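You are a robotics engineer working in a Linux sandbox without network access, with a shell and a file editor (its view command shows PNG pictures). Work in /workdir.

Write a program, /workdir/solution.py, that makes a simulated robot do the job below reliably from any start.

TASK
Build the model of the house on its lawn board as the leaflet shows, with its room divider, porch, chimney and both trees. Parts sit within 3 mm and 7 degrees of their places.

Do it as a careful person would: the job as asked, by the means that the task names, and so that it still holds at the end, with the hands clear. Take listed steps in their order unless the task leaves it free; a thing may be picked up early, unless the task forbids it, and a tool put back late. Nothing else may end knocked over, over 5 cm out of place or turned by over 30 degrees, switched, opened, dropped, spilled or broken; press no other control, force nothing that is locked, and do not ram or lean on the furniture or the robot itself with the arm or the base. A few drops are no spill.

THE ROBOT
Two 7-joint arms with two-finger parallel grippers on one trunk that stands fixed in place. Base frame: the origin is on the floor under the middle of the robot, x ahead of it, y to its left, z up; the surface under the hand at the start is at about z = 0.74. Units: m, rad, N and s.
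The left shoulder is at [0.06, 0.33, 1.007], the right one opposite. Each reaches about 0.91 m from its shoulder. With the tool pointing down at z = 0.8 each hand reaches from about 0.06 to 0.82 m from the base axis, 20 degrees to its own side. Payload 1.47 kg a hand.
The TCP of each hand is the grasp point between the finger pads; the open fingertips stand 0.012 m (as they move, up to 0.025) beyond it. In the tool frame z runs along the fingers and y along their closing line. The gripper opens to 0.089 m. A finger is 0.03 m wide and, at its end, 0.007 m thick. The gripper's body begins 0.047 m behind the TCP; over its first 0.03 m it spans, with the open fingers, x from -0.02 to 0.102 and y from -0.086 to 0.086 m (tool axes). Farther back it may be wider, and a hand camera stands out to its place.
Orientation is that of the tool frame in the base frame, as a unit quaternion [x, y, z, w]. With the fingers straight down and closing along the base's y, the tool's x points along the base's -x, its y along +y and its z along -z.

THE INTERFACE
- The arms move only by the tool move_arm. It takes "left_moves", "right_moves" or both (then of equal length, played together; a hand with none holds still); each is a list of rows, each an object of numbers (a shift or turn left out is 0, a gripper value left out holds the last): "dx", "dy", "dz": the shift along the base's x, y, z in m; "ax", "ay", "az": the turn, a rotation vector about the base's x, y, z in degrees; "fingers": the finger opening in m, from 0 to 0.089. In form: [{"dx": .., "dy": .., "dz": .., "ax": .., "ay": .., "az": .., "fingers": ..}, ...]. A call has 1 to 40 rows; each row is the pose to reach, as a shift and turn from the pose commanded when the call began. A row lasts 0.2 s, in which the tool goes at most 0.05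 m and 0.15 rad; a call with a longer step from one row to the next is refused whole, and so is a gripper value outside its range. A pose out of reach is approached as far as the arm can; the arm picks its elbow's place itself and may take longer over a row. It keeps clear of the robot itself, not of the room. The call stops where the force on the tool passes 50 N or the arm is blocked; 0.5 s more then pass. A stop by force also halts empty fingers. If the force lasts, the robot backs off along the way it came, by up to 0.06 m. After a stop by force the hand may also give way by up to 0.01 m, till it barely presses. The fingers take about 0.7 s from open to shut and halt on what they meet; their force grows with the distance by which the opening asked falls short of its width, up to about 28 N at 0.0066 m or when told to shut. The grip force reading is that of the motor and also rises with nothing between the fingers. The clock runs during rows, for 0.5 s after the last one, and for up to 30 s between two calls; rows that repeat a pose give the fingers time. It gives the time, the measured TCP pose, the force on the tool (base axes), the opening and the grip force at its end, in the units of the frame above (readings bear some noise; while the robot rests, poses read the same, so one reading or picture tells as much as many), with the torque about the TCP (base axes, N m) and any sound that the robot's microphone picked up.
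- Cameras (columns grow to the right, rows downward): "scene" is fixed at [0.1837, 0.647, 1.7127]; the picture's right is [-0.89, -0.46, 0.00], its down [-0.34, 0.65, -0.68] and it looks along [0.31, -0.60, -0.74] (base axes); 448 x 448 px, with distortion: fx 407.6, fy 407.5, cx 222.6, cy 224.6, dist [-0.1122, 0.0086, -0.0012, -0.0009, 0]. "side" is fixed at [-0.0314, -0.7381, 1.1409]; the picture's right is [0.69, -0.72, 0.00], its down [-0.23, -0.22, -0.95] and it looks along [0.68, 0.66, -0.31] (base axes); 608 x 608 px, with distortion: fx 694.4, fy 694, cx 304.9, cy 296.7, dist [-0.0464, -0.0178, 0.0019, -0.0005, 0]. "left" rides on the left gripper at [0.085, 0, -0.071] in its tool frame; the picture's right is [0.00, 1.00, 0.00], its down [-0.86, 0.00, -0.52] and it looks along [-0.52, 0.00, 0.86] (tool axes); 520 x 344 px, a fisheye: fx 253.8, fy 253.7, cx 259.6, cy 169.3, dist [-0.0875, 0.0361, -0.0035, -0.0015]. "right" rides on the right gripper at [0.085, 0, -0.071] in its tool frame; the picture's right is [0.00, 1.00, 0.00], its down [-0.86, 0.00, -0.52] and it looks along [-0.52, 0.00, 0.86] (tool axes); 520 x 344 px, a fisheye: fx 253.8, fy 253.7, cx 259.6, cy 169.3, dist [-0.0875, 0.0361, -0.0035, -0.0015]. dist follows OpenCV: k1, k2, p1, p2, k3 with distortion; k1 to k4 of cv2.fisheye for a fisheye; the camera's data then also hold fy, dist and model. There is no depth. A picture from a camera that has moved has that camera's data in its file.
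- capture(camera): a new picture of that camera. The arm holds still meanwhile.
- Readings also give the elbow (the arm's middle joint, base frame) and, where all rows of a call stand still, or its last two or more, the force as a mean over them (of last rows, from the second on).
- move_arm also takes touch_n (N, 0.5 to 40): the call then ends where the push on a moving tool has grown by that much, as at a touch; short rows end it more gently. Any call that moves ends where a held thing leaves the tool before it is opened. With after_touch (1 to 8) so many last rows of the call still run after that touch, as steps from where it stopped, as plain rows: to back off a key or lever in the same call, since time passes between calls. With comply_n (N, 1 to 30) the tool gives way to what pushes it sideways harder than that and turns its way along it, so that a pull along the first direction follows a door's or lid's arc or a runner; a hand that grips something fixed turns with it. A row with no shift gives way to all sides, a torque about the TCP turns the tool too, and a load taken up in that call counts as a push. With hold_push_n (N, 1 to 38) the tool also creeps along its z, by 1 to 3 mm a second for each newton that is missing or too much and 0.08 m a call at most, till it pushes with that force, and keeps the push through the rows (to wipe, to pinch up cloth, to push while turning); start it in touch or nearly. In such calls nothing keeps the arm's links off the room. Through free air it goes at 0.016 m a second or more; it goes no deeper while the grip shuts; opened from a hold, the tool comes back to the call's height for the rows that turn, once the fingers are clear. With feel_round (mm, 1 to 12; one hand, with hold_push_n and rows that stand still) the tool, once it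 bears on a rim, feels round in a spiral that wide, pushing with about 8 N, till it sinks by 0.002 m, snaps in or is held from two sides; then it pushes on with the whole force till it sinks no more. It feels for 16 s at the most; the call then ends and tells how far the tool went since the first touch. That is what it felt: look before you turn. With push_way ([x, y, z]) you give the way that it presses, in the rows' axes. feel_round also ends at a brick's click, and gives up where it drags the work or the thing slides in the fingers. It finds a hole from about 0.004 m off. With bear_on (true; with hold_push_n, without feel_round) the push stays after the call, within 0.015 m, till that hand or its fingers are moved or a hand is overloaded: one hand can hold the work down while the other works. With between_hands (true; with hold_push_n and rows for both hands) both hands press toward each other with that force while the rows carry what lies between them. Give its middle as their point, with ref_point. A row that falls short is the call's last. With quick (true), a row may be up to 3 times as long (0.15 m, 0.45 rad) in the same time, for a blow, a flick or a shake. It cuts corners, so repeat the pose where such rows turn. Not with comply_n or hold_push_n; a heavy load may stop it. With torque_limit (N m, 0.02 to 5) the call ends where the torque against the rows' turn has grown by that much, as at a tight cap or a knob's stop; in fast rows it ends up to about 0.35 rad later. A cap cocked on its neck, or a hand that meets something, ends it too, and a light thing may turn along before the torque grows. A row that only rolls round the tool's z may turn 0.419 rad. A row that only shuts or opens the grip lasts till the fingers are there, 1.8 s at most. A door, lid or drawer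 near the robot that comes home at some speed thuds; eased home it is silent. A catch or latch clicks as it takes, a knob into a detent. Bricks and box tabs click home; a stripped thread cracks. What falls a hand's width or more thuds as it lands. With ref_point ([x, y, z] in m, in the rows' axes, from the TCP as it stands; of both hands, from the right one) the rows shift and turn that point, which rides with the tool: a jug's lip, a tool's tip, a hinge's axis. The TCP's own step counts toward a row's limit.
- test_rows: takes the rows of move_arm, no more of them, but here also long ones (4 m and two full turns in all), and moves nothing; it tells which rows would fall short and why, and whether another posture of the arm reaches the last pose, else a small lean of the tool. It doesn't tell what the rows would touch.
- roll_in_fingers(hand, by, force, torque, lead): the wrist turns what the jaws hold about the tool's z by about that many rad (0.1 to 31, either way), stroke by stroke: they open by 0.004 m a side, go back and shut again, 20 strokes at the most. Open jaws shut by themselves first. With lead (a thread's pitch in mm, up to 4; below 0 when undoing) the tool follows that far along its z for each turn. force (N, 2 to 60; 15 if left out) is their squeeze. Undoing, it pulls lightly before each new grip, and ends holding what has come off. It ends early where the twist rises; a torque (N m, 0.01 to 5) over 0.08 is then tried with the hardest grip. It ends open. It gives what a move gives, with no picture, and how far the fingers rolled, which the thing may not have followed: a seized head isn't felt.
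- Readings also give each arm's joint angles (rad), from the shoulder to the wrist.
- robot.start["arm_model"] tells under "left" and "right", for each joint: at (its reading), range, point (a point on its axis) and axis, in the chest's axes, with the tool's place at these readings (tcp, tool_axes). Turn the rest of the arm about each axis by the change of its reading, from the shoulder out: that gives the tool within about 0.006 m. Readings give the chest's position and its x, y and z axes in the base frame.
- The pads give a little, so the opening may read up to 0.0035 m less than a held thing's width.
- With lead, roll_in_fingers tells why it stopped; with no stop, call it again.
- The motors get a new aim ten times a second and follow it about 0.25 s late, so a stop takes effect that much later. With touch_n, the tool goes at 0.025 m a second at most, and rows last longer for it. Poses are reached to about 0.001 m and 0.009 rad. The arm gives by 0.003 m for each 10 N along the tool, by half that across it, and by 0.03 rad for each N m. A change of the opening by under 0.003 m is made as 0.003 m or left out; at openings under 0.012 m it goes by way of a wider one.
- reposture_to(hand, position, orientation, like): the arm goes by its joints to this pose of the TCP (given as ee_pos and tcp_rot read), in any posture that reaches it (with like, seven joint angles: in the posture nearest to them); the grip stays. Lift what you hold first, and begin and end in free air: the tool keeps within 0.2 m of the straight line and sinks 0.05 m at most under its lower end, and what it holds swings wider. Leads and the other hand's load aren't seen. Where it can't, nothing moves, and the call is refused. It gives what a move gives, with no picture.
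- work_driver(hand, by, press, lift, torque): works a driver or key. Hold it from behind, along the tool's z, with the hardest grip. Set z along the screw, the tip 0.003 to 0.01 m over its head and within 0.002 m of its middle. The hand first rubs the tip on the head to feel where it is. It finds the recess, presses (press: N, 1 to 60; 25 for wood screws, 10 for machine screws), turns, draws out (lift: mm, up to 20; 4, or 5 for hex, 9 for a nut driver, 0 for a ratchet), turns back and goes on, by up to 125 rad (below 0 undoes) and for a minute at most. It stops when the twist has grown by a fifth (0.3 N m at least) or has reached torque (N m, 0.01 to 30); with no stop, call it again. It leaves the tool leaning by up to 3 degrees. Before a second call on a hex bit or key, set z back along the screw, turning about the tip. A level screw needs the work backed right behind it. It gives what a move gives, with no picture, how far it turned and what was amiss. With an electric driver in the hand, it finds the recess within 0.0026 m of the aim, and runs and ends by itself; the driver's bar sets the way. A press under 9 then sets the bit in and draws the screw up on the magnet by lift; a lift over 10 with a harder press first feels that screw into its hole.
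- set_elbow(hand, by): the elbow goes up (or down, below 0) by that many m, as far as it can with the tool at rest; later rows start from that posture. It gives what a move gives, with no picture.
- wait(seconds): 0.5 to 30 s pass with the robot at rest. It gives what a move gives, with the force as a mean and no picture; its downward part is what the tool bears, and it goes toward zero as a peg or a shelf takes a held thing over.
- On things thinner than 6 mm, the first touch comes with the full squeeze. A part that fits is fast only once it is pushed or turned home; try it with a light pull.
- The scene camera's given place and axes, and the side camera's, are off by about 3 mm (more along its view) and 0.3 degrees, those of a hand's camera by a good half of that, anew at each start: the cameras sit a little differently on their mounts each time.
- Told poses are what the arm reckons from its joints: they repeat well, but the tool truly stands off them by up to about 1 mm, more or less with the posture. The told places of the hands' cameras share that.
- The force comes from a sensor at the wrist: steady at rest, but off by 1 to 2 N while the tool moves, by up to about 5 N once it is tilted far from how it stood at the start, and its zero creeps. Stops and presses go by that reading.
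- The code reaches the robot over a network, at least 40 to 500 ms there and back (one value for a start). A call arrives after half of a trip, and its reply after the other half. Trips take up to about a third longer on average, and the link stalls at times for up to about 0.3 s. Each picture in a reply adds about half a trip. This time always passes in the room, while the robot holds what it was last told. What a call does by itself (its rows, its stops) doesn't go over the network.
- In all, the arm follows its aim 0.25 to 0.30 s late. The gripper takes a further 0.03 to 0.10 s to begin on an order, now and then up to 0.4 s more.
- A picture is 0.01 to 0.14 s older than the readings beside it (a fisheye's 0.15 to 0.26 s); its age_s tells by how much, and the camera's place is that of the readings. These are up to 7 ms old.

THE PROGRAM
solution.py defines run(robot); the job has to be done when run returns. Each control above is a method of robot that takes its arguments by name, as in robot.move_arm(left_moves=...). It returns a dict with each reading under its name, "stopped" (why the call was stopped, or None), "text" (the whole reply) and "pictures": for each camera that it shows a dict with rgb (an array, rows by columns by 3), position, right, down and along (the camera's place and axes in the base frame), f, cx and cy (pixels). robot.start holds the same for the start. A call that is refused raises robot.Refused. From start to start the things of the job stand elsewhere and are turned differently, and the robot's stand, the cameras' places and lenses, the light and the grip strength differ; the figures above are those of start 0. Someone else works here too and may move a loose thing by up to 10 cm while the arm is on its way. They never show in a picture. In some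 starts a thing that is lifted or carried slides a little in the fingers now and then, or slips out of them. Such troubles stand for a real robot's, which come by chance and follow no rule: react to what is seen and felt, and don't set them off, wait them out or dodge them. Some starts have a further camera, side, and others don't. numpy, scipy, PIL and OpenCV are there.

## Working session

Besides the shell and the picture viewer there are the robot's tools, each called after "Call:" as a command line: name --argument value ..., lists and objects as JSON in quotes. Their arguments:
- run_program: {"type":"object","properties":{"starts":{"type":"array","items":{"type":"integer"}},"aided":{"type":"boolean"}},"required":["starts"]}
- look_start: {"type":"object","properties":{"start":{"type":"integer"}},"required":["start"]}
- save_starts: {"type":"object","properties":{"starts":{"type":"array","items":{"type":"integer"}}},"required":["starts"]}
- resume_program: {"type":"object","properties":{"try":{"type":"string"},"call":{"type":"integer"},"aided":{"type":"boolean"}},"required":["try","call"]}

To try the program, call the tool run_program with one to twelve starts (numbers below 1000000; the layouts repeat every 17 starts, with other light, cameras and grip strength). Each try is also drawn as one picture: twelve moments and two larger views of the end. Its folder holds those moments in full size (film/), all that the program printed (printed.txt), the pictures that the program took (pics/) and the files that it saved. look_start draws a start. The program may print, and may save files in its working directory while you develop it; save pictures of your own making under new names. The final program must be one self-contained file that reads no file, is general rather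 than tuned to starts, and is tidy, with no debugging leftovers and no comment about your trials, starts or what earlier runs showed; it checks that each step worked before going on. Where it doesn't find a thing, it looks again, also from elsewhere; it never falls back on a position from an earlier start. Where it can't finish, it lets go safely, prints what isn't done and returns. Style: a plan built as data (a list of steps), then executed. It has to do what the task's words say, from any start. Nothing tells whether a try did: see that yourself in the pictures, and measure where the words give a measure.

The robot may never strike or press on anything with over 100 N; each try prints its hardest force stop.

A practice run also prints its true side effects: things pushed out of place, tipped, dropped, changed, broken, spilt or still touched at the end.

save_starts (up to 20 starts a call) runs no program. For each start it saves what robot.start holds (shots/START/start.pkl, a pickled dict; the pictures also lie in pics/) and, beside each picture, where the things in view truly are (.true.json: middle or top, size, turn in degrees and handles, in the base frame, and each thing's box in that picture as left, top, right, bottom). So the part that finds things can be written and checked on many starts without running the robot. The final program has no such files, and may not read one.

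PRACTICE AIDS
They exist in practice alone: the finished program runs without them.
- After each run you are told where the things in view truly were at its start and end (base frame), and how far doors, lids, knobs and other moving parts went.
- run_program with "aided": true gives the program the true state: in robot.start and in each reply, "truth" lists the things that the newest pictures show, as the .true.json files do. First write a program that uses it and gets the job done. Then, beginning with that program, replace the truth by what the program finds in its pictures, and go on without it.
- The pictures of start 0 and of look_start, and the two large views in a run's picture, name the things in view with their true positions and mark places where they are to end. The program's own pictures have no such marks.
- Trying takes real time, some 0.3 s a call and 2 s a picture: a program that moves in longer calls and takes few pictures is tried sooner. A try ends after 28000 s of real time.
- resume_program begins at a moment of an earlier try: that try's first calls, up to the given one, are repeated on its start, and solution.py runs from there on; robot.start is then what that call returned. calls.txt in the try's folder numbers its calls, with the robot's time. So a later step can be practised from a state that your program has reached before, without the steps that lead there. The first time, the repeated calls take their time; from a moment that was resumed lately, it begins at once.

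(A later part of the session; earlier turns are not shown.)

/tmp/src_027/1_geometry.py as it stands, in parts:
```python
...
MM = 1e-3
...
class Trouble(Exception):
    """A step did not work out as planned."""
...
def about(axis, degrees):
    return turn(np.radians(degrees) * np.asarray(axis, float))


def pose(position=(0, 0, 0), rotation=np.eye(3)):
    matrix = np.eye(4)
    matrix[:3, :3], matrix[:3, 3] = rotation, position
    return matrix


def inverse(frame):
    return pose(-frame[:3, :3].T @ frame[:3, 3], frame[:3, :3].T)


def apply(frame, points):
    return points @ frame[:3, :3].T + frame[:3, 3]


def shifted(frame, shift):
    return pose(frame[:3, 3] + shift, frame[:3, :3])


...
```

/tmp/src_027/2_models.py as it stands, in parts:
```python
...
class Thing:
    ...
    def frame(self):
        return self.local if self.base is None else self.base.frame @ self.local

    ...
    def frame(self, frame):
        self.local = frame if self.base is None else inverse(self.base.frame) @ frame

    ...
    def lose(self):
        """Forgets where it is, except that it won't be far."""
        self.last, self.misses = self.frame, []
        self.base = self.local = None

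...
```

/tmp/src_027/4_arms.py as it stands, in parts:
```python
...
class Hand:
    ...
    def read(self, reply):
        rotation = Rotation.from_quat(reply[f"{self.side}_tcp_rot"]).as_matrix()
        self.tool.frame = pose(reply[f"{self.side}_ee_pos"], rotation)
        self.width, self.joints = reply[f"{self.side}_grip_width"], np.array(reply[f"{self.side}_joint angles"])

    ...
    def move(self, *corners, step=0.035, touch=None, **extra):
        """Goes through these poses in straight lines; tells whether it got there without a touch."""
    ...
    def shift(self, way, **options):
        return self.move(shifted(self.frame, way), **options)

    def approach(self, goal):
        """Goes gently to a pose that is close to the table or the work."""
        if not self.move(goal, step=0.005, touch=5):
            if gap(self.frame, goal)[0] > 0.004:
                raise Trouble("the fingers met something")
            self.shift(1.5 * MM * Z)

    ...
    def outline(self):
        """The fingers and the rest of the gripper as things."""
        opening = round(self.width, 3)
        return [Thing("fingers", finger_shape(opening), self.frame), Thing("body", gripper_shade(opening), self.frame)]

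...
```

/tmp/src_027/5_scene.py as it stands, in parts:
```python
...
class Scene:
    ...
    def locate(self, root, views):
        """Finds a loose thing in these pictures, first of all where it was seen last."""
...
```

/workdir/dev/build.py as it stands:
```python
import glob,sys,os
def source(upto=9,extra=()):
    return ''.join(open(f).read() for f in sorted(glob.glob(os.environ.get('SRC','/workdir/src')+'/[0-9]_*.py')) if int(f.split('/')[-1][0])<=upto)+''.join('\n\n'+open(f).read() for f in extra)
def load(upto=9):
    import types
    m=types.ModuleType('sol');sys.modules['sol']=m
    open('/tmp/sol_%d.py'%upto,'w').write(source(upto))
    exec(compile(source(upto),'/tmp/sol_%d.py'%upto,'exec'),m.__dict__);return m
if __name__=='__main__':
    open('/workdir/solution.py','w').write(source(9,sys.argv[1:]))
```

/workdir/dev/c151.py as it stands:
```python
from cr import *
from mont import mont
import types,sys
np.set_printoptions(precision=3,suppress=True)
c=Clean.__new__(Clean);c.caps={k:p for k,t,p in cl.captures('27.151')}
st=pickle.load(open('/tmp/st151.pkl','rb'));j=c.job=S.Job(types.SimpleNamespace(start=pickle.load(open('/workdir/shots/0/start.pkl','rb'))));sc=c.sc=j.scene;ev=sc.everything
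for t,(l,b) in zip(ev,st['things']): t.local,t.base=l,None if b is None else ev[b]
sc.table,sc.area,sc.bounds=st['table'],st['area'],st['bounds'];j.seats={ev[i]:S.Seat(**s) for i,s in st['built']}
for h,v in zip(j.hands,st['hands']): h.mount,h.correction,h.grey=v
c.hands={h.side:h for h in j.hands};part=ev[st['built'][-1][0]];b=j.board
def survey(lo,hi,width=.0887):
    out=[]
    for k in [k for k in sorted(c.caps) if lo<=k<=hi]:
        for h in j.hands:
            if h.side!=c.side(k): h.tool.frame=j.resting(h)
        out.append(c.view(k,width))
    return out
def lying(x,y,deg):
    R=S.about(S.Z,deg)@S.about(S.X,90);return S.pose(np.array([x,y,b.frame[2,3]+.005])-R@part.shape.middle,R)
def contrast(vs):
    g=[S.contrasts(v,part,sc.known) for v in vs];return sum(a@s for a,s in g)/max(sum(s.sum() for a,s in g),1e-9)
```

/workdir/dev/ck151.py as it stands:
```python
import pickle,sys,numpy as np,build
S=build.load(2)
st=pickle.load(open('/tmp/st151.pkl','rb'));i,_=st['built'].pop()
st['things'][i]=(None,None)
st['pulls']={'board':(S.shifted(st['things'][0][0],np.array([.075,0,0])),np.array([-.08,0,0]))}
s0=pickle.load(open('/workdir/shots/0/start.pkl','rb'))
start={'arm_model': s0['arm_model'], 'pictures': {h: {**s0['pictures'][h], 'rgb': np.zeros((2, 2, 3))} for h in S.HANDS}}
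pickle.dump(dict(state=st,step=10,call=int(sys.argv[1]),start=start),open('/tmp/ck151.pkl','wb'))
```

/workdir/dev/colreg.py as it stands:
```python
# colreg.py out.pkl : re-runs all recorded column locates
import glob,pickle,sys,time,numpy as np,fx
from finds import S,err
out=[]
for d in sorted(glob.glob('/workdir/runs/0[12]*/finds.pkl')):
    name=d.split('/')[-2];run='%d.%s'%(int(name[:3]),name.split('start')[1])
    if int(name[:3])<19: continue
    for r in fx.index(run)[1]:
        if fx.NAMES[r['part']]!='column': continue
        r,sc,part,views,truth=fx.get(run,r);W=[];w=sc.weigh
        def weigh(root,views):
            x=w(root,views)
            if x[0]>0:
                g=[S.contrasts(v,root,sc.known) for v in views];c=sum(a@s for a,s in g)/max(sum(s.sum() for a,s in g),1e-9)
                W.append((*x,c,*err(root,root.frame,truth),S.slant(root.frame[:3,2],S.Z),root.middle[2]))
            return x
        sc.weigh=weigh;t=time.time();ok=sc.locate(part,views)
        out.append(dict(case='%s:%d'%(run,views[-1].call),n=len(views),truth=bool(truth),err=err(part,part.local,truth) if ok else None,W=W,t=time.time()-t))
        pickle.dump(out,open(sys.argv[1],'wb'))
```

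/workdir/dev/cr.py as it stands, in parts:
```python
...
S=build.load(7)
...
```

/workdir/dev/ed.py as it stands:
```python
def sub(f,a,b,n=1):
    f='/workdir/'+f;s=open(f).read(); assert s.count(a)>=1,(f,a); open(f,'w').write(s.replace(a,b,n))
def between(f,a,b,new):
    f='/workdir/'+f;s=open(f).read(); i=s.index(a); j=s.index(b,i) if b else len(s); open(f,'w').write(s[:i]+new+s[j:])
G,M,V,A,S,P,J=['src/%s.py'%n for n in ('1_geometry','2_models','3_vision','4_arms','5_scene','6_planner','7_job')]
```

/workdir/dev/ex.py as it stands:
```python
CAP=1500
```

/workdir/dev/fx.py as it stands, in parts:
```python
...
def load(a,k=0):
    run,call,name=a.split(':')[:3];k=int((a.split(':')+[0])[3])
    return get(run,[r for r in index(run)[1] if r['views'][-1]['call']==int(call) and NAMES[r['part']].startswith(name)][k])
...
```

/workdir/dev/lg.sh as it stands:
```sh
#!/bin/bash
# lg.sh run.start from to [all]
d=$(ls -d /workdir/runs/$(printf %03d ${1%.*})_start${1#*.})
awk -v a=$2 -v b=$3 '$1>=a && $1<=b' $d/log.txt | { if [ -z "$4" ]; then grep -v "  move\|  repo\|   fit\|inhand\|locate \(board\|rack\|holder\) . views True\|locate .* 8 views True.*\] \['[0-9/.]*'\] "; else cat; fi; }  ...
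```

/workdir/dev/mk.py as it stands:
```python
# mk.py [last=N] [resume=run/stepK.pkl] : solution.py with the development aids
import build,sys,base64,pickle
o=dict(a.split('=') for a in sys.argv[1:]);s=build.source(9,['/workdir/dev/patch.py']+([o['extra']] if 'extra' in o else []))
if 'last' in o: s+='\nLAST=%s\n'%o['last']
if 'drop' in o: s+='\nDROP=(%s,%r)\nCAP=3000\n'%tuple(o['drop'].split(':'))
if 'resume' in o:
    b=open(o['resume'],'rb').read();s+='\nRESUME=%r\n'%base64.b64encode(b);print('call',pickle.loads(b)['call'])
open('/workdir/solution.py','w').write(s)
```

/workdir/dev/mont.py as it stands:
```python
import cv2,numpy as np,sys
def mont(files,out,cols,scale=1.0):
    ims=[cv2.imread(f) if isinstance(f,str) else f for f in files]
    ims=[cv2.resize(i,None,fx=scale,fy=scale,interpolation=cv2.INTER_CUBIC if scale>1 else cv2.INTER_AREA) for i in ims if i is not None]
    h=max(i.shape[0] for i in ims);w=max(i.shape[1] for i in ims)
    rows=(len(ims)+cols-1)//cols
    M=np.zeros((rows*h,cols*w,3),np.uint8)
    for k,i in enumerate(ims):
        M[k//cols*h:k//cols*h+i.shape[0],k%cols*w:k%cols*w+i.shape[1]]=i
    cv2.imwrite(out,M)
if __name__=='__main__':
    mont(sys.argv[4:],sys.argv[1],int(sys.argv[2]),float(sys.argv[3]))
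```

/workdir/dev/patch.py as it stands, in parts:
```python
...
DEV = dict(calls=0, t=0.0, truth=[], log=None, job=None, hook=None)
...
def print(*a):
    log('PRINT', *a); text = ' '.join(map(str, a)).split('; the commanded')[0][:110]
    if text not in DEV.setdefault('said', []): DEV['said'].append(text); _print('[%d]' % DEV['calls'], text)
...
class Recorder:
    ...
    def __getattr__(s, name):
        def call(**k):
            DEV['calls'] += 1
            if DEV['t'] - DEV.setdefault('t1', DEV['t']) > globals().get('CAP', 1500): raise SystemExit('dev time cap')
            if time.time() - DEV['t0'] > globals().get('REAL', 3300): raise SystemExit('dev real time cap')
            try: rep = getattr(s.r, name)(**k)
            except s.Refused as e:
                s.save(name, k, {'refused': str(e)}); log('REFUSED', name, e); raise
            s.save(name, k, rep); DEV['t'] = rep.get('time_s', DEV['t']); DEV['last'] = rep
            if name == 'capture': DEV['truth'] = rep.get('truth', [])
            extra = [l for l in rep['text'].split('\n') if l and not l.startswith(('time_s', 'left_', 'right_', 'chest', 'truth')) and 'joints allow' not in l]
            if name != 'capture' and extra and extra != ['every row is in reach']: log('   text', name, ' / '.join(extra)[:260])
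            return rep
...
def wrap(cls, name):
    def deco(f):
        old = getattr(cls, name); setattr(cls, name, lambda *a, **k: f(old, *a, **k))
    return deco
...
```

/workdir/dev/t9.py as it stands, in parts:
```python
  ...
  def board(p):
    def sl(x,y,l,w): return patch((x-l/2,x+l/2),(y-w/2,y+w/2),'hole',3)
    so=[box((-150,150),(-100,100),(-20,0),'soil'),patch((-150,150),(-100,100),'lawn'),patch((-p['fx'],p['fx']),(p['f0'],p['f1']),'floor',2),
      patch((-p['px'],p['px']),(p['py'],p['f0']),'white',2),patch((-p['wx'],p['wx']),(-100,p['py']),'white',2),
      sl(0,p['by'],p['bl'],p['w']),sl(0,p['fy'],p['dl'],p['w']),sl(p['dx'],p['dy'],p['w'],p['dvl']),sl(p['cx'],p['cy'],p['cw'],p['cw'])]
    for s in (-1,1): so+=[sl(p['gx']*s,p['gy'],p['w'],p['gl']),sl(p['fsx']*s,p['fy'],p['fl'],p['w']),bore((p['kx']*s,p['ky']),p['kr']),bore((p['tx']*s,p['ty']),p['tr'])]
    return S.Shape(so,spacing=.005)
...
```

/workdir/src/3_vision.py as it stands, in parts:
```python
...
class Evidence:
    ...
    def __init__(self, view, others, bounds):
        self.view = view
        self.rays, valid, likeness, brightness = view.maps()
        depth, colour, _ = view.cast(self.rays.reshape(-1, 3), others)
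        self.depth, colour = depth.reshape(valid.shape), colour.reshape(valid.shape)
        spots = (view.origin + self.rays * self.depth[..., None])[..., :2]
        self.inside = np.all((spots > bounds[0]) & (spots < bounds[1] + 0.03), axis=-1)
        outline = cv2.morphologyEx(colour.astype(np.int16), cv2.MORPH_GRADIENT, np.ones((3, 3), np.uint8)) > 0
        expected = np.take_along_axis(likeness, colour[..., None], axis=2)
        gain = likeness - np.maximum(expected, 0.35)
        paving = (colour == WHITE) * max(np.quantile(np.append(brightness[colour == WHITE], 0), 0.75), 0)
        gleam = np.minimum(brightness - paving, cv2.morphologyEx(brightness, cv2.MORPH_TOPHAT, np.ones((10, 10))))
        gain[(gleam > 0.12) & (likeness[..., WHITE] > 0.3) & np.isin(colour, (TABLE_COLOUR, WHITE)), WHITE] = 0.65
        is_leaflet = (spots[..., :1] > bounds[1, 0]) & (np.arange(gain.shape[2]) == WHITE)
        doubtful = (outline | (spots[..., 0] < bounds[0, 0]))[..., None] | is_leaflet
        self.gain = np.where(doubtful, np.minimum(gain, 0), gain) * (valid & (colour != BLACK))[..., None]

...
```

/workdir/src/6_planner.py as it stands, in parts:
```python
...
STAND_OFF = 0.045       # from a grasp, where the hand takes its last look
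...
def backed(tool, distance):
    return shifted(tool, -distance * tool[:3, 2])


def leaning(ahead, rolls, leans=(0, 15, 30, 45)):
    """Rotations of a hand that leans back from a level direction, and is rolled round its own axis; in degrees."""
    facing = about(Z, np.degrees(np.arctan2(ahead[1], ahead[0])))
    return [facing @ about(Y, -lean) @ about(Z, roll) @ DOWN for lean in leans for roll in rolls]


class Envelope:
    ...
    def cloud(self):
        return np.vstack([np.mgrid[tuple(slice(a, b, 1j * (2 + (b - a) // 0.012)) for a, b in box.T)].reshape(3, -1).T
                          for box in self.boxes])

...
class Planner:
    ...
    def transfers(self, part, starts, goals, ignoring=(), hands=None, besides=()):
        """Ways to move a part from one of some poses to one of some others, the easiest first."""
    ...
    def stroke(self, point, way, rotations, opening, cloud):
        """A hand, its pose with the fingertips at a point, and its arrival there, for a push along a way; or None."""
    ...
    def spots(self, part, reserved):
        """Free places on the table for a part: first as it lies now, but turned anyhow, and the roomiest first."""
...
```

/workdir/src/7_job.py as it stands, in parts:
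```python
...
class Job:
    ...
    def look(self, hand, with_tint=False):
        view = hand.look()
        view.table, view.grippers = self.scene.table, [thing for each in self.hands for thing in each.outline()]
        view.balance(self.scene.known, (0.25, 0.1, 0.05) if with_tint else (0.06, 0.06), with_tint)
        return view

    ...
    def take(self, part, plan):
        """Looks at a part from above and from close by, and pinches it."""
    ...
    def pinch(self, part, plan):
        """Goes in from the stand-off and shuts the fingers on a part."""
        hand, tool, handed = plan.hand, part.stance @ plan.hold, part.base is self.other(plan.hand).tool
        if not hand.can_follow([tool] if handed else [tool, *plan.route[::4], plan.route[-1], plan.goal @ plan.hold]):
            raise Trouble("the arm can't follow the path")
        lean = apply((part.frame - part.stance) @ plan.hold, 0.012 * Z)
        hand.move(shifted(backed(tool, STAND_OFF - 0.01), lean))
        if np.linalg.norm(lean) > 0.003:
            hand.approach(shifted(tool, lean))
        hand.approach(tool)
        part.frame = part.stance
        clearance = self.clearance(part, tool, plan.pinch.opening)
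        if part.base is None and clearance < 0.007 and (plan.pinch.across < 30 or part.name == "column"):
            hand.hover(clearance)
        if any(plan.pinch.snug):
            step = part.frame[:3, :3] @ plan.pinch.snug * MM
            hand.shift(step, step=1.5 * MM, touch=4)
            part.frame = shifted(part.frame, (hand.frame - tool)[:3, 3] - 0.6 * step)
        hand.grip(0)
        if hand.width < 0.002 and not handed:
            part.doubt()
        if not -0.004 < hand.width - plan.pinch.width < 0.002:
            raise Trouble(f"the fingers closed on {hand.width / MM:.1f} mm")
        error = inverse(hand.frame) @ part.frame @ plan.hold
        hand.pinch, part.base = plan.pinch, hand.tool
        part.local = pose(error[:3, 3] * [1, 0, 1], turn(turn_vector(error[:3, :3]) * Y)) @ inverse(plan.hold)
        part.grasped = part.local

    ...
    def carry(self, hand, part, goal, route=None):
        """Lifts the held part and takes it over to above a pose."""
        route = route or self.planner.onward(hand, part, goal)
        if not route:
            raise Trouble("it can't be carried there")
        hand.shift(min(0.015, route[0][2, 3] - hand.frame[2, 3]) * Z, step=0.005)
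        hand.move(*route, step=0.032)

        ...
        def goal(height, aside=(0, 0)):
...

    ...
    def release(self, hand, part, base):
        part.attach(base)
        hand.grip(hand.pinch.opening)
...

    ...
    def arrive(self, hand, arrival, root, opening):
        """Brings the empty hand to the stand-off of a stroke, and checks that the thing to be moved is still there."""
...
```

```bash
cd /workdir/dev; export OMP_NUM_THREADS=1 OPENBLAS_NUM_THREADS=1; python3 - <<'EOF'
from ed import *
sub(V,"is_leaflet = (spots[..., :1] > bounds[1, 0]) &","is_leaflet = (spots[..., :1] > bounds[1, 0] - 0.03) &")
s=open('patch.py').read()
s=s.replace("if DEV['t'] - DEV.setdefault('t1', DEV['t']) >","if DEV['t'] and DEV['t'] - DEV.setdefault('t1', DEV['t']) >")
open('patch.py','w').write(s)
EOF
echo "CAP=700" > ex.py; python3 mk.py resume=/tmp/ck151.pkl last=10 extra=ex.py; (python3 colreg.py /tmp/col_new2.pkl > /tmp/col_new2.txt 2>&1 &)
```

```text
call 562
```

Call:
resume_program --try "027_start151" --call 562 --aided true

```text
start 151: the program ran to its end; ended at 1342 s after 82 calls; force stops 0; side effects: none; picture: runs/030_start151/film.png
truly, at the start (base frame, m): room divider middle [0.602, 0.258, 0.784], turned -69.0 degrees; doorway wall middle [0.643, 0.274, 0.788], turned -69.0 degrees; window wall middle [0.684, 0.29, 0.788], turned -69.0 degrees; gable wall middle [0.725, 0.305, 0.806], turned -69.0 degrees; gable wall middle [0.767, 0.321, 0.806], turned -69.0 degrees; model door middle [0.599, -0.267, 0.777], turned -95.0 degrees; porch column middle [0.594, -0.323, 0.782], turned -95.0 degrees; porch column middle [0.589, -0.379, 0.782], turned -95.0 degrees; model fir middle [0.57, 0.044, 0.755], turned -15.0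 degrees; model maple middle [0.535, -0.077, 0.772], turned -176.0 degrees; model chimney middle [0.644, -0.384, 0.818], turned -95.0 degrees; porch canopy middle [0.569, -0.069, 0.745], turned -78.0 degrees; model roof middle [0.763, -0.301, 0.771], turned -91.0 degrees; small parts holder middle [0.622, -0.325, 0.749], turned -95.0 degrees; lawn board middle [0.73, 0.0, 0.75], turned -90.0 degrees; wall holder middle [0.684, 0.29, 0.749], turned -69.0 degrees
truly, at the end (base frame, m): room divider middle [0.681, 0.032, 0.786], turned -1.0 degrees; doorway wall middle [0.629, -0.002, 0.79], turned -91.0 degrees; window wall middle [0.731, -0.004, 0.79], turned -91.0 degrees; gable wall middle [0.679, -0.084, 0.808], turned -1.0 degrees; gable wall middle [0.682, 0.078, 0.808], turned -1.0 degrees; model door middle [0.63, -0.002, 0.779], turned -91.0 degrees; porch column middle [0.602, 0.026, 0.784], turned -140.0 degrees; porch column middle [0.589, -0.382, 0.782], turned -95.0 degrees; model fir middle [0.612, 0.449, 0.755], turned 58.0 degrees; model maple middle [0.652, -0.275, 0.782], turned 166.0 degrees; model chimney middle [0.645, -0.386, 0.818], turned -94.0 degrees; porch canopy middle [0.6, -0.491, 0.745], turned -120.0 degrees; model roof middle [0.763, -0.301, 0.771], turned -91.0 degrees; lawn board middle [0.655, -0.002, 0.75], turned -91.0 degrees; small parts holder middle [0.621, -0.328, 0.749], turned -94.0 degrees; wall holder middle [0.684, 0.29, 0.749], turned -69.0 degrees
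[644] The house is built.
```

```bash
cd /workdir/dev; export OMP_NUM_THREADS=1 OPENBLAS_NUM_THREADS=1; sed -n 60,182p ../src/4_arms.py; python3 - <<'EOF'
import pickle,numpy as np
a,b=(pickle.load(open('/tmp/col_%s.pkl'%k,'rb')) for k in ('new','new2'));print(len(a),len(b))
bad=lambda r:(r['err'] is None and r['truth']) or (r['err'] is not None and (r['err'][0]>5 or r['err'][1]>8))
for x,y in zip(a,b):
    if bad(x)!=bad(y): print(x['case'],x['n'],x['truth'],x['err'] and np.round(x['err']),y['err'] and np.round(y['err']))
EOF
```

```text
                return None
        return joints

    def posture(self, goal):
        """Joint angles with the elbow up that reach a pose, or None."""
        outward = goal[:3, 3] - HAND_LENGTH * goal[:3, 2] - self.shoulder
        heading, mirror = np.arctan2(outward[1], outward[0]), self.axes[0, 2]
        return self.follow([goal], np.array([heading * mirror, 0.4, 0, 1.5, 0, 1.2, -self.roll(goal) * mirror]))


class Hand:
    """Moves one gripper and knows where it is."""

    def __init__(self, robot, side):
        self.robot, self.side, self.arm = robot, side, Arm(robot.start, side)
        self.outward, self.tool = self.arm.outward, Thing("tool", None)
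        self.read(robot.start)
        self.mount = inverse(self.frame) @ View(robot.start["pictures"][side], np.eye(4)).frame
        self.correction, self.grey, self.pinch = np.eye(4), np.full(3, 140.0), None

    @property
    def frame(self):
        return self.tool.frame

    def read(self, reply):
        rotation = Rotation.from_quat(reply[f"{self.side}_tcp_rot"]).as_matrix()
        self.tool.frame = pose(reply[f"{self.side}_ee_pos"], rotation)
        self.width, self.joints = reply[f"{self.side}_grip_width"], np.array(reply[f"{self.side}_joint angles"])

    def rows(self, path, **extra):
        rows, twist = [], np.zeros(3)
        for frame in path:
            shift = frame[:3, 3] - self.frame[:3, 3]
            short = np.degrees(turn_vector(frame[:3, :3] @ self.frame[:3, :3].T))
            twist = min(short, short - 360 * unit(short), key=lambda way: np.linalg.norm(way - twist))
            rows.append(dict(zip(("dx", "dy", "dz", "ax", "ay", "az"), np.r_[shift, twist].tolist()), **extra))
        return {f"{self.side}_moves": rows}

    def order(self, control, **arguments):
        try:
            reply = getattr(self.robot, control)(**arguments)
        except self.robot.Refused as refusal:
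            raise Trouble(f"the {self.side} arm refused: {refusal}")
        if control != "test_rows":
            self.read(reply)
        return reply

    def can_follow(self, path):
        return "short" not in self.order("test_rows", **self.rows(path))["text"]

    def move(self, *corners, step=0.035, touch=None, **extra):
        """Goes through these poses in straight lines; tells whether it got there without a touch."""
        path = trace([self.frame, *corners], step) + [corners[-1]]
        for part in np.array_split(path, (len(path) + 19) // 20):
            reply = self.order("move_arm", **self.rows(part, **extra), **({"touch_n": touch} if touch else {}))
            if reply["stopped"] and touch and "as much as was asked" in reply["stopped"]:
                return False
            if reply["stopped"]:
                raise Trouble(reply["stopped"].split(";")[0])
            if "out of reach" in reply["text"]:
                back = 0.015 * unit((self.arm.shoulder - self.frame[:3, 3]) * [1, 1, 0]) + 0.01 * Z
                self.order("move_arm", **self.rows([shifted(self.frame, back)] * 2), touch_n=5)
                raise Trouble(f"the {self.side} hand can't reach that far")
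        if not touch and gap(self.frame, corners[-1])[0] > 0.003:       # the arm had given way to a push before
            self.order("move_arm", **self.rows(trace([self.frame, corners[-1]], 0.01)))
        return True

    def shift(self, way, **options):
        return self.move(shifted(self.frame, way), **options)

    def approach(self, goal):
        """Goes gently to a pose that is close to the table or the work."""
        if not self.move(goal, step=0.005, touch=5):
            if gap(self.frame, goal)[0] > 0.004:
                raise Trouble("the fingers met something")
            self.shift(1.5 * MM * Z)

    def hover(self, height):
        """Feels for the surface that should be this far under the fingertips, and goes to that height over it."""
        start = self.frame
        missed = self.shift(-(height + 0.003) * Z, step=1.5 * MM, touch=3)
        self.move(start if missed else shifted(self.frame, height * Z))

    def rub(self, way, force):
        """Moves along a way while pressing down, and lifts off."""
        path = trace([self.frame, shifted(self.frame, way)], 0.005)
        self.order("move_arm", **self.rows([self.frame] * 3 + path + path[-1:]), hold_push_n=force, push_way=[0, 0, -1])
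        with suppress(Trouble):     # to the robot, what both fingertips have pressed on counts as held
            self.shift(0.015 * Z, step=0.005)

    def grip(self, opening):
        self.order("move_arm", **self.rows([self.frame] * 2, fingers=float(opening)))

    def reposture(self, goal, joints):
        self.order("reposture_to", hand=self.side, position=goal[:3, 3].tolist(), like=joints.tolist(),
                   orientation=Rotation.from_matrix(goal[:3, :3]).as_quat().tolist())

    def outline(self):
        """The fingers and the rest of the gripper as things."""
        opening = round(self.width, 3)
        return [Thing("fingers", finger_shape(opening), self.frame), Thing("body", gripper_shade(opening), self.frame)]

    def look(self):
        view = View(self.robot.capture(camera=self.side)["pictures"][self.side], self.correction)
        self.tool.frame = view.frame @ inverse(self.mount @ self.correction)
        view.grey = self.grey
        return view

    def calibrate(self, views):
        """Finds how the camera really sits, from where the open fingers appear in its pictures."""
        errors = []
        for view in views:
            told = view.frame
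            fingers = Thing("fingers", finger_shape(round(self.width, 4)), told @ inverse(self.mount))
            others, view.grippers = view.grippers, []
            fit([Freedom([view], 3, 0.15, pivot=view.origin), Freedom([fingers], 0.01, 0.01)], [view], [],
                reaches=(10, 6, 4, 2, 2))
            error, view.frame, view.grippers = inverse(told) @ view.frame, told, others
            errors.append(np.r_[error[:3, 3], turn_vector(error[:3, :3])])
        error = np.median(errors, axis=0)
        self.correction, self.grey = pose(error[:3], turn(error[3:])), np.median([view.grey for view in views], axis=0)
        for view in views:
            view.frame = view.frame @ self.correction
131 133
19.112:381 8 True [3. 0.] [9. 0.]
19.112:403 8 True [360.   0.] [2. 0.]
```

```bash
cd /workdir/dev; export OMP_NUM_THREADS=1 OPENBLAS_NUM_THREADS=1; cat > ex8.py <<'EOF'
CAP=1300
WALLS=[(-55,0)]
@wrap(Job,'choose')
def _(old,j,part,goal):
    if part.name!='column' or not WALLS or (part.base is None and abs(part.frame[2,2])<.5 and DEV.get('laid')): return old(j,part,goal)
    x,end=WALLS[0];b=j.board.frame;goals=[]
    for d in (0,180):
        R=b[:3,:3]@about(Z,d)@about(Y,90);goals.append(pose(apply(b,np.array([x,-68,5.3])*MM)-R@part.shape.middle,R))
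    plan=next(j.planner.transfers(part,[part.frame],goals));hand=plan.hand
    j.take(part,plan);j.carry(hand,part,plan.goal,plan.route)
    hand.move(shifted(plan.goal@inverse(part.local),0.012*Z),step=0.02);hand.shift(-0.015*Z,step=1.5*MM,touch=4);j.release(hand,part,None)
    WALLS.pop(0);DEV['laid']=True
    j.scene.locate(part,[j.look(hand)])
    way=b[:3,1];dist=-(apply(inverse(b),part.middle)[1]+0.0365)
    point=np.r_[(part.middle-0.019*way)[:2],b[2,3]+0.001]
    hand,tool,arrival=j.planner.stroke(point,(dist+0.002)*way,leaning(way,(90,-90,0,180),(15,30,45)),0,j.scene.cloud(without=[part]))
    j.arrive(hand,arrival,part,0);hand.approach(tool);hand.shift((dist+0.007)*way,step=0.002,touch=3);hand.shift(-0.006*way);hand.move(backed(hand.frame,STAND_OFF))
    part.lose();raise Trouble('LAID AT THE WALL')
EOF
cat > x.py <<'EOF'
from c151 import *
part.base=None;R=S.about(S.Y,164);part.frame=S.pose(np.array([.613,.049,.792])-R@part.shape.middle,R)
bb=b.frame;goals=[]
for d in (0,180):
    R=bb[:3,:3]@S.about(S.Z,d)@S.about(S.Y,90);goals.append(S.pose(S.apply(bb,np.array([-55,-68,5.3])*S.MM)-R@part.shape.middle,R))
plan=next(j.planner.transfers(part,[part.frame],goals));print(plan.hand.side,plan.goal,plan.hold)
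part.frame=plan.goal;way=bb[:3,1];dist=-(S.apply(S.inverse(bb),part.middle)[1]+0.0365)
point=np.r_[(part.middle-0.019*way)[:2],bb[2,3]+0.001]
print(dist,j.planner.stroke(point,(dist+0.002)*way,S.leaning(way,(90,-90,0,180),(15,30,45)),0,sc.cloud(without=[part]))[:2])
EOF
python3 x.py;  python3 mk.py resume=/tmp/ck151.pkl last=10 extra=ex8.py
```

```text
call 562Traceback (most recent call last):
  File "/workdir/dev/x.py", line 6, in <module>
    plan=next(j.planner.transfers(part,[part.frame],goals));print(plan.hand.side,plan.goal,plan.hold)
StopIteration
```

```bash
cd /workdir/dev; export OMP_NUM_THREADS=1 OPENBLAS_NUM_THREADS=1; W=200 ./lg.sh 30.151 560 700 | grep -v confirm | head -40; cat > x.py <<'EOF'
from c151 import *
part.base=None;R=S.about(S.Y,164);part.frame=S.pose(np.array([.613,.049,.792])-R@part.shape.middle,R)
bb=b.frame
for x,y in ((-55,-68),(-55,-78),(-55,-88),(-70,-75)):
  goals=[]
  for d in (0,180):
    R=bb[:3,:3]@S.about(S.Z,d)@S.about(S.Y,90);goals.append(S.pose(S.apply(bb,np.array([x,y,7])*S.MM)-R@part.shape.middle,R))
  plan=next(j.planner.transfers(part,[part.frame],goals),None);print(x,y,plan and (plan.hand.side,plan.goal[:3,3],plan.hold[:3,3]))
EOF
python3 x.py
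```

```text
 563 1184 STEP 10 build column real 1 cpu 1
 584 1221 locate column 8 views True [615.2 47.7 790.9] tilt 165 true[2.2 -1.3 -1.1] t164 NEW [97/0.88, 4/0.65, 32/0.68, 4/0.68, 30/0.67, 3/0.62, 5/0.52, 3/0.63, 55/0.78, 118/0.93, 18/0.79] 6.7s
 584 1221 TAKE column left tilt 37/40 stretch 0.71/0.74 hold [-24.9 -6.7 22.7] to [538.3 187.4 744.3]
 587 1242 locate fir 1 views True [611.1 444.8 754.1] tilt 101 true[-0.9 -4.2 -0.9] t101 [-3.3 -4.1 0.4 0. 0. 1. ] [22/0.93] 0.0s
 587 1242 locate column 1 views True [615.3 47.9 791. ] tilt 165 true[2.3 -1.1 -1. ] t164 [0.3 -0.1 0.1 0.5 0.5 -0.1] [37/0.96, 27/0.86, 8/0.67] 0.1s
 589 1245 locate column 1 views True [614. 48.8 793.1] tilt 165 true[1. -0.2 1.1] t164 [-1.2 0.9 2.1 -0.1 0.2 0. ] [89/1.00, 31/0.76, ] 0.2s
 593 1251 grip l 0 w9.9 F [0.3, 0.3, 0.2]
 603 1274 text move_arm stopped in row 12 (left hand): the force on the tool changed by as much as was asked; the commanded pose now lies on the rows line, as far along as the tool got
 604 1276 grip l 0.020999999999999998 w20.7 F [-0.1, 0.3, 0.0]
 606 1278 locate column 1 views True [537.8 218.6 744.2] tilt 90 true[-0.2 -2.4 -0.8] t90 [-0.8 -1.4 -1. 0.3 15.2 0. ] [29/0.75, 70/0.95, 73/0.96, 18/0.67, 20/0.69, 11/0.60, 5/0.63, 19/0.68, 2/0.56, 8
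 606 1278 TAKE column left tilt 40/50 stretch 0.63/0.73 hold [-25.8 0. 49.3] to [604.2 24.3 751.2]
 611 1290 locate column 1 views True [537.6 221.7 744.3] tilt 90 true[-0.4 0.7 -0.7] t90 [-1. 3.1 0.1 0. -0. -1.5] [29/0.89, 24/0.84, 18/0.79] 0.1s
 613 1294 locate column 1 views True [538.7 222.7 744.2] tilt 90 true[0.7 1.7 -0.8] t90 [2.1 1.1 -0.1 0. -0. 1.9] [71/0.96, 40/0.81, 35/0.78] 0.1s
 617 1299 text move_arm stopped in row 3 (left hand): the force on the tool changed by as much as was asked; the commanded pose now lies on the rows line, as far along as the tool got
 618 1300 hover 1.4 [0.1 0.1 0.5]
 619 1302 grip l 0 w9.7 F [0.1, 0.3, -0.6]
 626 1313 sight column on board [-26.9 -51.9 29. ] lean [0.4 -0.4] yaw 120.3 true[0. -0.5 1. ] t2
 633 1323 sight column on board [-27.3 -55.2 3.9] lean [-0.1 0.5] yaw 119.9 true[0.4 -0.5 1.1] t1
 638 1335 text move_arm stopped in row 12 (left hand): the force on the tool changed by as much as was asked; the commanded pose now lies on the rows line, as far along as the tool got
 640 1335 sight column on board [-27.6 -53.6 -8.2] lean [-0.1 -0.4] yaw 120.6 true[0.7 -0.2 1.1] t1
 641 1340 grip l 0.020999999999999998 w20.7 F [0.2, 0.4, 0.0]
 644 1342 PRINT The house is built.
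 644 1342 END real 237 cpu 28
-55 -68 None
-55 -78 ('left', array([0.579, 0.085, 0.769]), array([ 0.02 , -0.012,  0.021]))
-55 -88 ('left', array([0.569, 0.085, 0.769]), array([ 0.017, -0.017,  0.005]))
-70 -75 ('left', array([0.583, 0.1  , 0.768]), array([ 0.013, -0.022,  0.007]))
```

```bash
cd /workdir/dev; export OMP_NUM_THREADS=1 OPENBLAS_NUM_THREADS=1; python3 - <<'EOF'
from ed import *
sub(P,"""                worth = np.minimum(clear, places[:, 0] + outline[:, 0].min() - low[0] + 0.02) \\
""","""                roll = 0.06 * abs(frame[1, 2]) * (part.name == "column")        # toward the table's edge
                worth = np.minimum(clear, places[:, 0] + outline[:, 0].min() - roll - low[0] + 0.02) \\
""")
EOF
sed -i 's/\[x,-68,5.3\]/[x,-78,7]/' ex8.py; python3 mk.py resume=/tmp/ck151.pkl last=10 extra=ex8.py
```

```text
call 562
```

Call:
resume_program --try "027_start151" --call 562 --aided true

```text
start 151: the program ran to its end; ended at 1393 s after 84 calls; force stops 0; side effects: none; picture: runs/031_start151/film.png
truly, at the start (base frame, m): room divider middle [0.602, 0.258, 0.784], turned -69.0 degrees; doorway wall middle [0.643, 0.274, 0.788], turned -69.0 degrees; window wall middle [0.684, 0.29, 0.788], turned -69.0 degrees; gable wall middle [0.725, 0.305, 0.806], turned -69.0 degrees; gable wall middle [0.767, 0.321, 0.806], turned -69.0 degrees; model door middle [0.599, -0.267, 0.777], turned -95.0 degrees; porch column middle [0.594, -0.323, 0.782], turned -95.0 degrees; porch column middle [0.589, -0.379, 0.782], turned -95.0 degrees; model fir middle [0.57, 0.044, 0.755], turned -15.0 degrees; model maple middle [0.535, -0.077, 0.772], turned -176.0 degrees; model chimney middle [0.644, -0.384, 0.818], turned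 -95.0 degrees; porch canopy middle [0.569, -0.069, 0.745], turned -78.0 degrees; model roof middle [0.763, -0.301, 0.771], turned -91.0 degrees; small parts holder middle [0.622, -0.325, 0.749], turned -95.0 degrees; lawn board middle [0.73, 0.0, 0.75], turned -90.0 degrees; wall holder middle [0.684, 0.29, 0.749], turned -69.0 degrees
truly, at the end (base frame, m): room divider middle [0.681, 0.032, 0.786], turned -1.0 degrees; doorway wall middle [0.629, -0.002, 0.79], turned -91.0 degrees; window wall middle [0.731, -0.004, 0.79], turned -91.0 degrees; gable wall middle [0.679, -0.084, 0.808], turned -1.0 degrees; gable wall middle [0.682, 0.078, 0.808], turned -1.0 degrees; model door middle [0.63, -0.002, 0.779], turned -91.0 degrees; porch column middle [0.614, 0.027, 0.766], turned -176.0 degrees; porch column middle [0.589, -0.382, 0.782], turned -95.0 degrees; model fir middle [0.612, 0.449, 0.755], turned 58.0 degrees; model maple middle [0.652, -0.275, 0.782], turned 166.0 degrees; model chimney middle [0.645, -0.386, 0.818], turned -94.0 degrees; porch canopy middle [0.6, -0.491, 0.745], turned -120.0 degrees; model roof middle [0.763, -0.301, 0.771], turned -91.0 degrees
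[594] column: the fingers closed on 0.0 mm
[644] Stopped: .
[644] Not done: build column
[644] CRASH   File "solution.py", line 2585, in _
```

```bash
cd /workdir/dev; W=260 ./lg.sh 31.151 560 700 | grep -v confirm | head -40; tail -22 ../runs/031_start151/log.txt | cut -c1-200; export OMP_NUM_THREADS=1 OPENBLAS_NUM_THREADS=1; python3 fx.py $(grep "locate column" ../runs/031_start151/log.txt | awk '{print "31.151:"$1":column"}')
```

```text
 563 1184 STEP 10 build column real 1 cpu 1
 584 1221 locate column 8 views True [615.4 47.5 791.3] tilt 160 true[2.4 -1.5 -0.7] t164 NEW [86/0.86, 3/0.62, 42/0.72, 3/0.63, 32/0.90, 1/0.54, 3/0.62, 62/0.78, 1/0.60, 99/0.89, 23/0.64] 6.5s
 584 1221 TAKE column right tilt 80/18 stretch 0.68/0.84 hold [-17.7 -17.7 35.7] to [580.3 19.7 765.8]
 586 1238 locate column 1 views True [614.7 48.6 791.5] tilt 157 true[1.7 -0.4 -0.5] t164 [0.5 0.3 -0.3 1.5 2.3 -0.5] [14/0.81, 9/0.73, 19/0.94] 0.1s
 588 1241 locate column 1 views True [611.6 48.7 788.9] tilt 162 true[-1.4 -0.3 -3.1] t164 [-5.3 0.1 -1.8 -0. -4.1 -0.1] [71/0.98, 36/0.81, 7/0.80] 0.2s
 593 1251 hover -28.4 [-0.2 -0.7 0.1]
 594 1252 grip r 0 w0.0 F [-1.3, 1.8, 0.9]
 594 1252 PRINT column: the fingers closed on 0.0 mm
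 595 1254 grip r 0.012 w12.0 F [-1.3, 1.5, 0.9]
 637 1326 locate board 16 views True [655.6 -3.4 751.1] tilt 0 true[0.6 -1.4 1.1] t0 [-2.3 1.3 2.1 0.2 0.3 0.3] [3449/0.78] 3.1s
 637 1326 locate rack 16 views True [684.4 288.4 749.9] tilt 0 true[0.4 -1.6 0.9] t0 [-1.9 -0.4 1.7 -0. 0.1 -0.1] [1436/0.94] 0.3s
 637 1326 locate holder 16 views True [622.2 -330.5 749.8] tilt 0 true[1.2 -2.5 0.8] t0 [-1. 0.9 1.2 -0.1 -0.1 -0.2] [685/0.83] 0.5s
 637 1326 locate roof 16 views True [764.1 -303.4 771.6] tilt 0 true[1.1 -2.4 0.6] t0 [-1.1 0.8 0.7 -0. -0.2 0.1] [633/0.89] 0.5s
 637 1326 locate canopy 16 views True [601.2 -493.5 745.3] tilt 0 true[1.2 -2.5 0.3] t0 [-0.1 1.3 0.7 0. 0. -0.2] [408/0.97] 0.2s
 637 1326 locate maple 16 views True [653.6 -276.6 782.5] tilt 1 true[1.6 -1.6 0.5] t0 [-2.1 1.1 1. 0.1 1.8 0.1] [236/0.92] 0.2s
 637 1326 locate fir 16 views True [613. 447.4 754.4] tilt 101 true[1. -1.6 -0.6] t101 [-0.7 -0.5 0.6 0. 0. -0.1] [283/0.92] 0.3s
 637 1326 locate column 16 views True [612.4 26. 768.1] tilt 86 true[-1.6 -1. 2.1] t90 NEW [67/0.78, 73/0.79, 83/0.79, 67/0.78, 68/0.78, 35/0.66, 7/0.53, 68/0.78, 60/0.75, 91/0.80, 54/0.75, 9/0.54, 69/0.78, 69/0.78, 69/0.78, 63/0.77, 67/0.77, 65/0.76] 33.1s
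 644 1369 PRINT Stopped: .
 644 1369 PRINT Not done: build column
 644 1369 Traceback (most recent call last):
 644 1369 PRINT CRASH File "solution.py", line 2585, in _
 644 1369 STEP 11 withdraw real 300 cpu 70
 646 1393 END real 322 cpu 70
    try: return old(j, *a)
                ~~~^^^^^^^
  File "solution.py", line 2222, in build
    self.persist(name, self.complete, remedy)
    ~~~~~~~~~~~~^^^^^^^^^^^^^^^^^^^^^^^^^^^^^
  File "solution.py", line 2072, in persist
    return action()
  File "solution.py", line 2232, in complete
    self.bring(part, self.choose(part, self.board.frame @ seat.place), self.board, seat)
                     ~~~~~~~~~~~^^^^^^^^^^^^^^^^^^^^^^^^^^^^^^^^^^^^^
  File "solution.py", line 2401, in <lambda>
    old = getattr(cls, name); setattr(cls, name, lambda *a, **k: f(old, *a, **k))
                                                                 ~^^^^^^^^^^^^^^
  File "solution.py", line 2585, in _
    plan=next(j.planner.transfers(part,[part.frame],goals));hand=plan.hand
StopIteration

 644  1369 PRINT CRASH   File "solution.py", line 2585, in _
 644  1369 STEP 11 withdraw  real 300 cpu 70
 645  1391   move r by [ 0.   0.  24.9] err [ 0.3  0.8  0.3  0.2 -0.1  0.1] F [0.8, 0.5, 0.1] w88.3 
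 646  1393   repo r [ 300.  -500.  1019.3] err [-0.5  0.  -0.3 -0.2 -0.2 -0.1] like [-0.9 -0.5  0.   2.3  0.4  1.5  0.9] got [-0.9 -0.5  0.   2.4  0.4  1.5  0.9]
 646  1393 END real 322 cpu 70
31.151:584:column 190/221 c0.72p(4,152) 81/130 c0.60(21,164) 0/0 c0.00(28,164) 0/0 c0.00p(57,74) 0/0 c0.00p(50,74) 0/0 c0.00p(64,74) 167/231 c0.68p(3,146) 82/131 c0.61(21,164) 201/224 c0.74(7,149) 45/84 c0.68p(33,55) 50/109 c0.58p(29,92) 75/121 c0.58(21,164) 189/241 c0.68p(4,147) 49/81 c0.56(20,158) 0/0 c0.00p(32,164) 197/222 c0.72p(3,4) 132/207 c0.69p(4,5) => [3. 4.] {((0.613, 0.049, 0.792), 164)}
31.151:586:column 35/43 c0.75p(2,7) 33/45 c0.73p(3,143) 32/34 c0.73p(5,136) => [2. 7.] {((0.613, 0.049, 0.792), 164)}
31.151:588:column 100/102 c0.76p(3,2) 92/114 c0.76p(2,148) 76/95 c0.68(10,145) => [3. 2.] {((0.613, 0.049, 0.792), 164)}
31.151:637:column 197/253 c0.73(1,0) 0/0 c0.00(23,0) 0/0 c0.00p(23,0) 0/0 c0.00p(49,0) 0/0 c0.00(68,0) 0/0 c0.00p(57,0) 208/264 c0.73p(1,0) 0/0 c0.00(23,0) 233/296 c0.73(2,3) 176/226 c0.81(9,0) 0/0 c0.00(45,0) 50/127 c0.71(13,90) 58/167 c0.58(10,90) 76/250 c0.61(30,90) 47/182 c0.69(42,68) 128/317 c0.50(30,90) 197/253 c0.73(1,0) 160/244 c0.78(2,0) 0/0 c0.00(23,0) 55/103 c0.92(28,0) 0/0 c0.00p(42,0) 0/0 c0.00(58,0) 197/253 c0.73(1,0) 190/252 c0.74(1,0) 242/304 c0.75(3,4) 163/218 c0.80(9,0) 68/127 c0.92(21,0) 9/24 c0.24p(39,90) 52/128 c0.73(14,90) 55/171 c0.61(8,90) 69/232 c0.62(31,90) 43/180 c0.68(44,90) 198/253 c0.73(1,0) 0/0 c0.00(23,0) 0/0 c0.00(47,0) 0/0 c0.00(42,0) 0/0 c0.00p(66,0) 0/0 c0.00p(58,0) 198/253 c0.73(1,0) 0/0 c0.00(23,0) 0/0 c0.00p(24,0) 194/250 c0.77(2,0) 182/237 c0.77(3,4) 35/58 c0.23p(40,90) 47/115 c0.78(17,90) 95/213 c0.54(15,90) 61/209 c0.57(30,90) 45/180 c0.68(44,90) 199/259 c0.75(6,0) 199/261 c0.74(5,0) => [3. 4.] {((0.614, 0.027,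 0.766), 90)}
```

View /workdir/view/a.png

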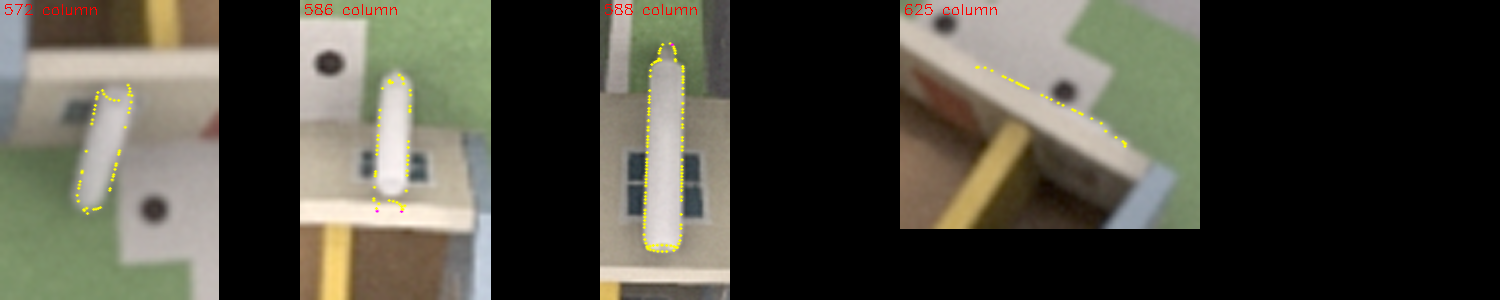

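```bash
cd /workdir/dev; W=200 ./lg.sh 31.151 586 596 all | grep -v "fit\|locate"; tail -5 ../runs/031_start151/calls.txt; head -3 ../runs/031_start151/calls.txt; sed -n 1,58p ../src/2_models.py | grep -n -A22 "def gripper_boxes"; grep -n -A22 "def gripper_boxes" ../src/*.py
```

```text
 587 1241 move r by [0.6 0.6 -193.6] err [0.6 0.2 1. 0. -0.2 -0.3] F [-1.3, 1.6, 1.0] w20.7 
 590 1243 move r by [5.9 2.5 -6.1] err [1.4 0.2 1.6 -0.3 0.2 0.3] F [-1.4, 1.4, 0.8] w20.7 
 591 1246 move r by [33.2 1.8 -6.7] err [-0.7 0.5 -0.4 0.3 0.2 -0.3] F [-1.6, 1.6, 0.9] w20.7 5
 592 1250 move r by [0. 0. 25.4] err [0.7 0.6 0.3 0. 0. 0. ] F [-1.4, 1.3, 1.1] w20.7 3
 593 1251 move r by [-0.7 -0.6 -25.7] err [-0.2 -0.7 0.1 0. -0.1 -0. ] F [-1.5, 1.4, 1.0] w20.7 
 593 1251 hover -28.4 [-0.2 -0.7 0.1]
 594 1252 grip r 0 w0.0 F [-1.3, 1.8, 0.9]
 594 1252 PRINT column: the fingers closed on 0.0 mm
 595 1254 grip r 0.012 w12.0 F [-1.3, 1.5, 0.9]
 596 1255 move r by [-29.6 -1.6 4.3] err [-0.8 0.1 0.5 0. 0. 0. ] F [-1.3, 1.4, 1.0] w12.0 
642 1365.8 s reposture_to
643 1368.6 s reposture_to
644 1368.8 s capture
645 1390.8 s move_arm
646 1392.6 s reposture_to
1 1.1 s move_arm
2 5.9 s reposture_to
3 7.7 s reposture_to
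../src/3_vision.py:20:def gripper_boxes(opening):
../src/3_vision.py-21-    """Boxes around the fingers, knuckles, body, camera and wrist: lower and upper corners."""
../src/3_vision.py-22-    inner, tip = opening / 2 / MM, finger_reach(opening) / MM
../src/3_vision.py-23-    boxes = []
../src/3_vision.py-24-    for half, ys, zs in ((15, (0, 7), (tip - 42, tip)), (10, (0, 14), (tip - 42, tip - 8)),
../src/3_vision.py-25-                         (18, (3, 20), (tip - 58, tip - 41)), (18, (3, 34), (-50, tip - 52)),
../src/3_vision.py-26-                         (12, (3, 44), (-60, tip - 59))):
../src/3_vision.py-27-        for side in (-1, 1):
../src/3_vision.py-28-            low, high = sorted(side * (inner + y) for y in ys)
../src/3_vision.py-29-            boxes.append([(-half, low, zs[0]), (half, high, zs[1])])
../src/3_vision.py-30-    boxes += [[(-22, -58, -75), (22, 58, -46)], [(-38, -58, -140), (38, 58, -70)],
../src/3_vision.py-31-              [(66, -24, -98), (106, 24, -56)], [(30, -10, -135), (85, 10, -85)],
../src/3_vision.py-32-              [(-68, -24, -135), (-30, 24, -95)], [(-48, -48, -200), (48, 48, -135)],
../src/3_vision.py-33-              [(-85, -85, -310), (85, 85, -200)]]
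../src/3_vision.py-34-    return np.array(boxes) * MM
../src/3_vision.py-35-
../src/3_vision.py-36-
../src/3_vision.py-37-@lru_cache(maxsize=None)
../src/3_vision.py-38-def gripper_shade(opening):
../src/3_vision.py-39-    """All of the gripper that can hide something from a camera, fingers apart."""
../src/3_vision.py-40-    boxes = gripper_boxes(opening)[4:-1] / MM
../src/3_vision.py-41-    return Shape([box(*zip(*corners), "black") for corners in boxes], spacing=20 * MM)
../src/3_vision.py-42-
```

```bash
cd /workdir/dev; export OMP_NUM_THREADS=1 OPENBLAS_NUM_THREADS=1; python3 - <<'EOF'
from ed import *
sub(J,"if part.base is None and clearance < 0.007 and","if part.base is None and -0.003 < clearance < 0.007 and")
EOF
cat > ex.py <<'EOF'
CAP=1100
@wrap(Job,'find')
def _(old,j,root):
    if root.name=='column' and root.local is None and root.last is None: root.last=pose((.604,.025,.79))
    return old(j,root)
EOF
python3 ck151.py 596; python3 mk.py resume=/tmp/ck151.pkl last=10 extra=ex.py
```

```text
call 596
```

Call:
resume_program --try "031_start151" --call 596 --aided true

```text
start 151: the program ran to its end; ended at 1475 s after 96 calls; force stops 0; side effects: none; picture: runs/032_start151/film.png
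truly, at the start (base frame, m): room divider middle [0.602, 0.258, 0.784], turned -69.0 degrees; doorway wall middle [0.643, 0.274, 0.788], turned -69.0 degrees; window wall middle [0.684, 0.29, 0.788], turned -69.0 degrees; gable wall middle [0.725, 0.305, 0.806], turned -69.0 degrees; gable wall middle [0.767, 0.321, 0.806], turned -69.0 degrees; model door middle [0.599, -0.267, 0.777], turned -95.0 degrees; porch column middle [0.594, -0.323, 0.782], turned -95.0 degrees; porch column middle [0.589, -0.379, 0.782], turned -95.0 degrees; model fir middle [0.57, 0.044, 0.755], turned -15.0 degrees; model maple middle [0.535, -0.077, 0.772], turned -176.0 degrees; model chimney middle [0.644, -0.384, 0.818], turned -95.0 degrees; porch canopy middle [0.569, -0.069, 0.745], turned -78.0 degrees; model roof middle [0.763, -0.301, 0.771], turned -91.0 degrees; small parts holder middle [0.622, -0.325, 0.749], turned -95.0 degrees; lawn board middle [0.73, 0.0, 0.75], turned -90.0 degrees; wall holder middle [0.684, 0.29, 0.749], turned -69.0 degrees
truly, at the end (base frame, m): room divider middle [0.681, 0.032, 0.786], turned -1.0 degrees; doorway wall middle [0.629, -0.002, 0.79], turned -91.0 degrees; window wall middle [0.731, -0.004, 0.79], turned -91.0 degrees; gable wall middle [0.679, -0.084, 0.808], turned -1.0 degrees; gable wall middle [0.682, 0.078, 0.808], turned -1.0 degrees; model door middle [0.63, -0.002, 0.779], turned -91.0 degrees; porch column middle [0.602, 0.026, 0.784], turned 55.0 degrees; porch column middle [0.589, -0.382, 0.782], turned -95.0 degrees; model fir middle [0.612, 0.449, 0.755], turned 58.0 degrees; model maple middle [0.652, -0.275, 0.782], turned 166.0 degrees; model chimney middle [0.645, -0.386, 0.818], turned -94.0 degrees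; porch canopy middle [0.6, -0.491, 0.745], turned -120.0 degrees; model roof middle [0.763, -0.301, 0.771], turned -91.0 degrees; lawn board middle [0.655, -0.002, 0.75], turned -91.0 degrees; small parts holder middle [0.621, -0.328, 0.749], turned -94.0 degrees; wall holder middle [0.684, 0.29, 0.749], turned -69.0 degrees
[625] column: there was no way to take it from where it lay
[692] The house is built.
```

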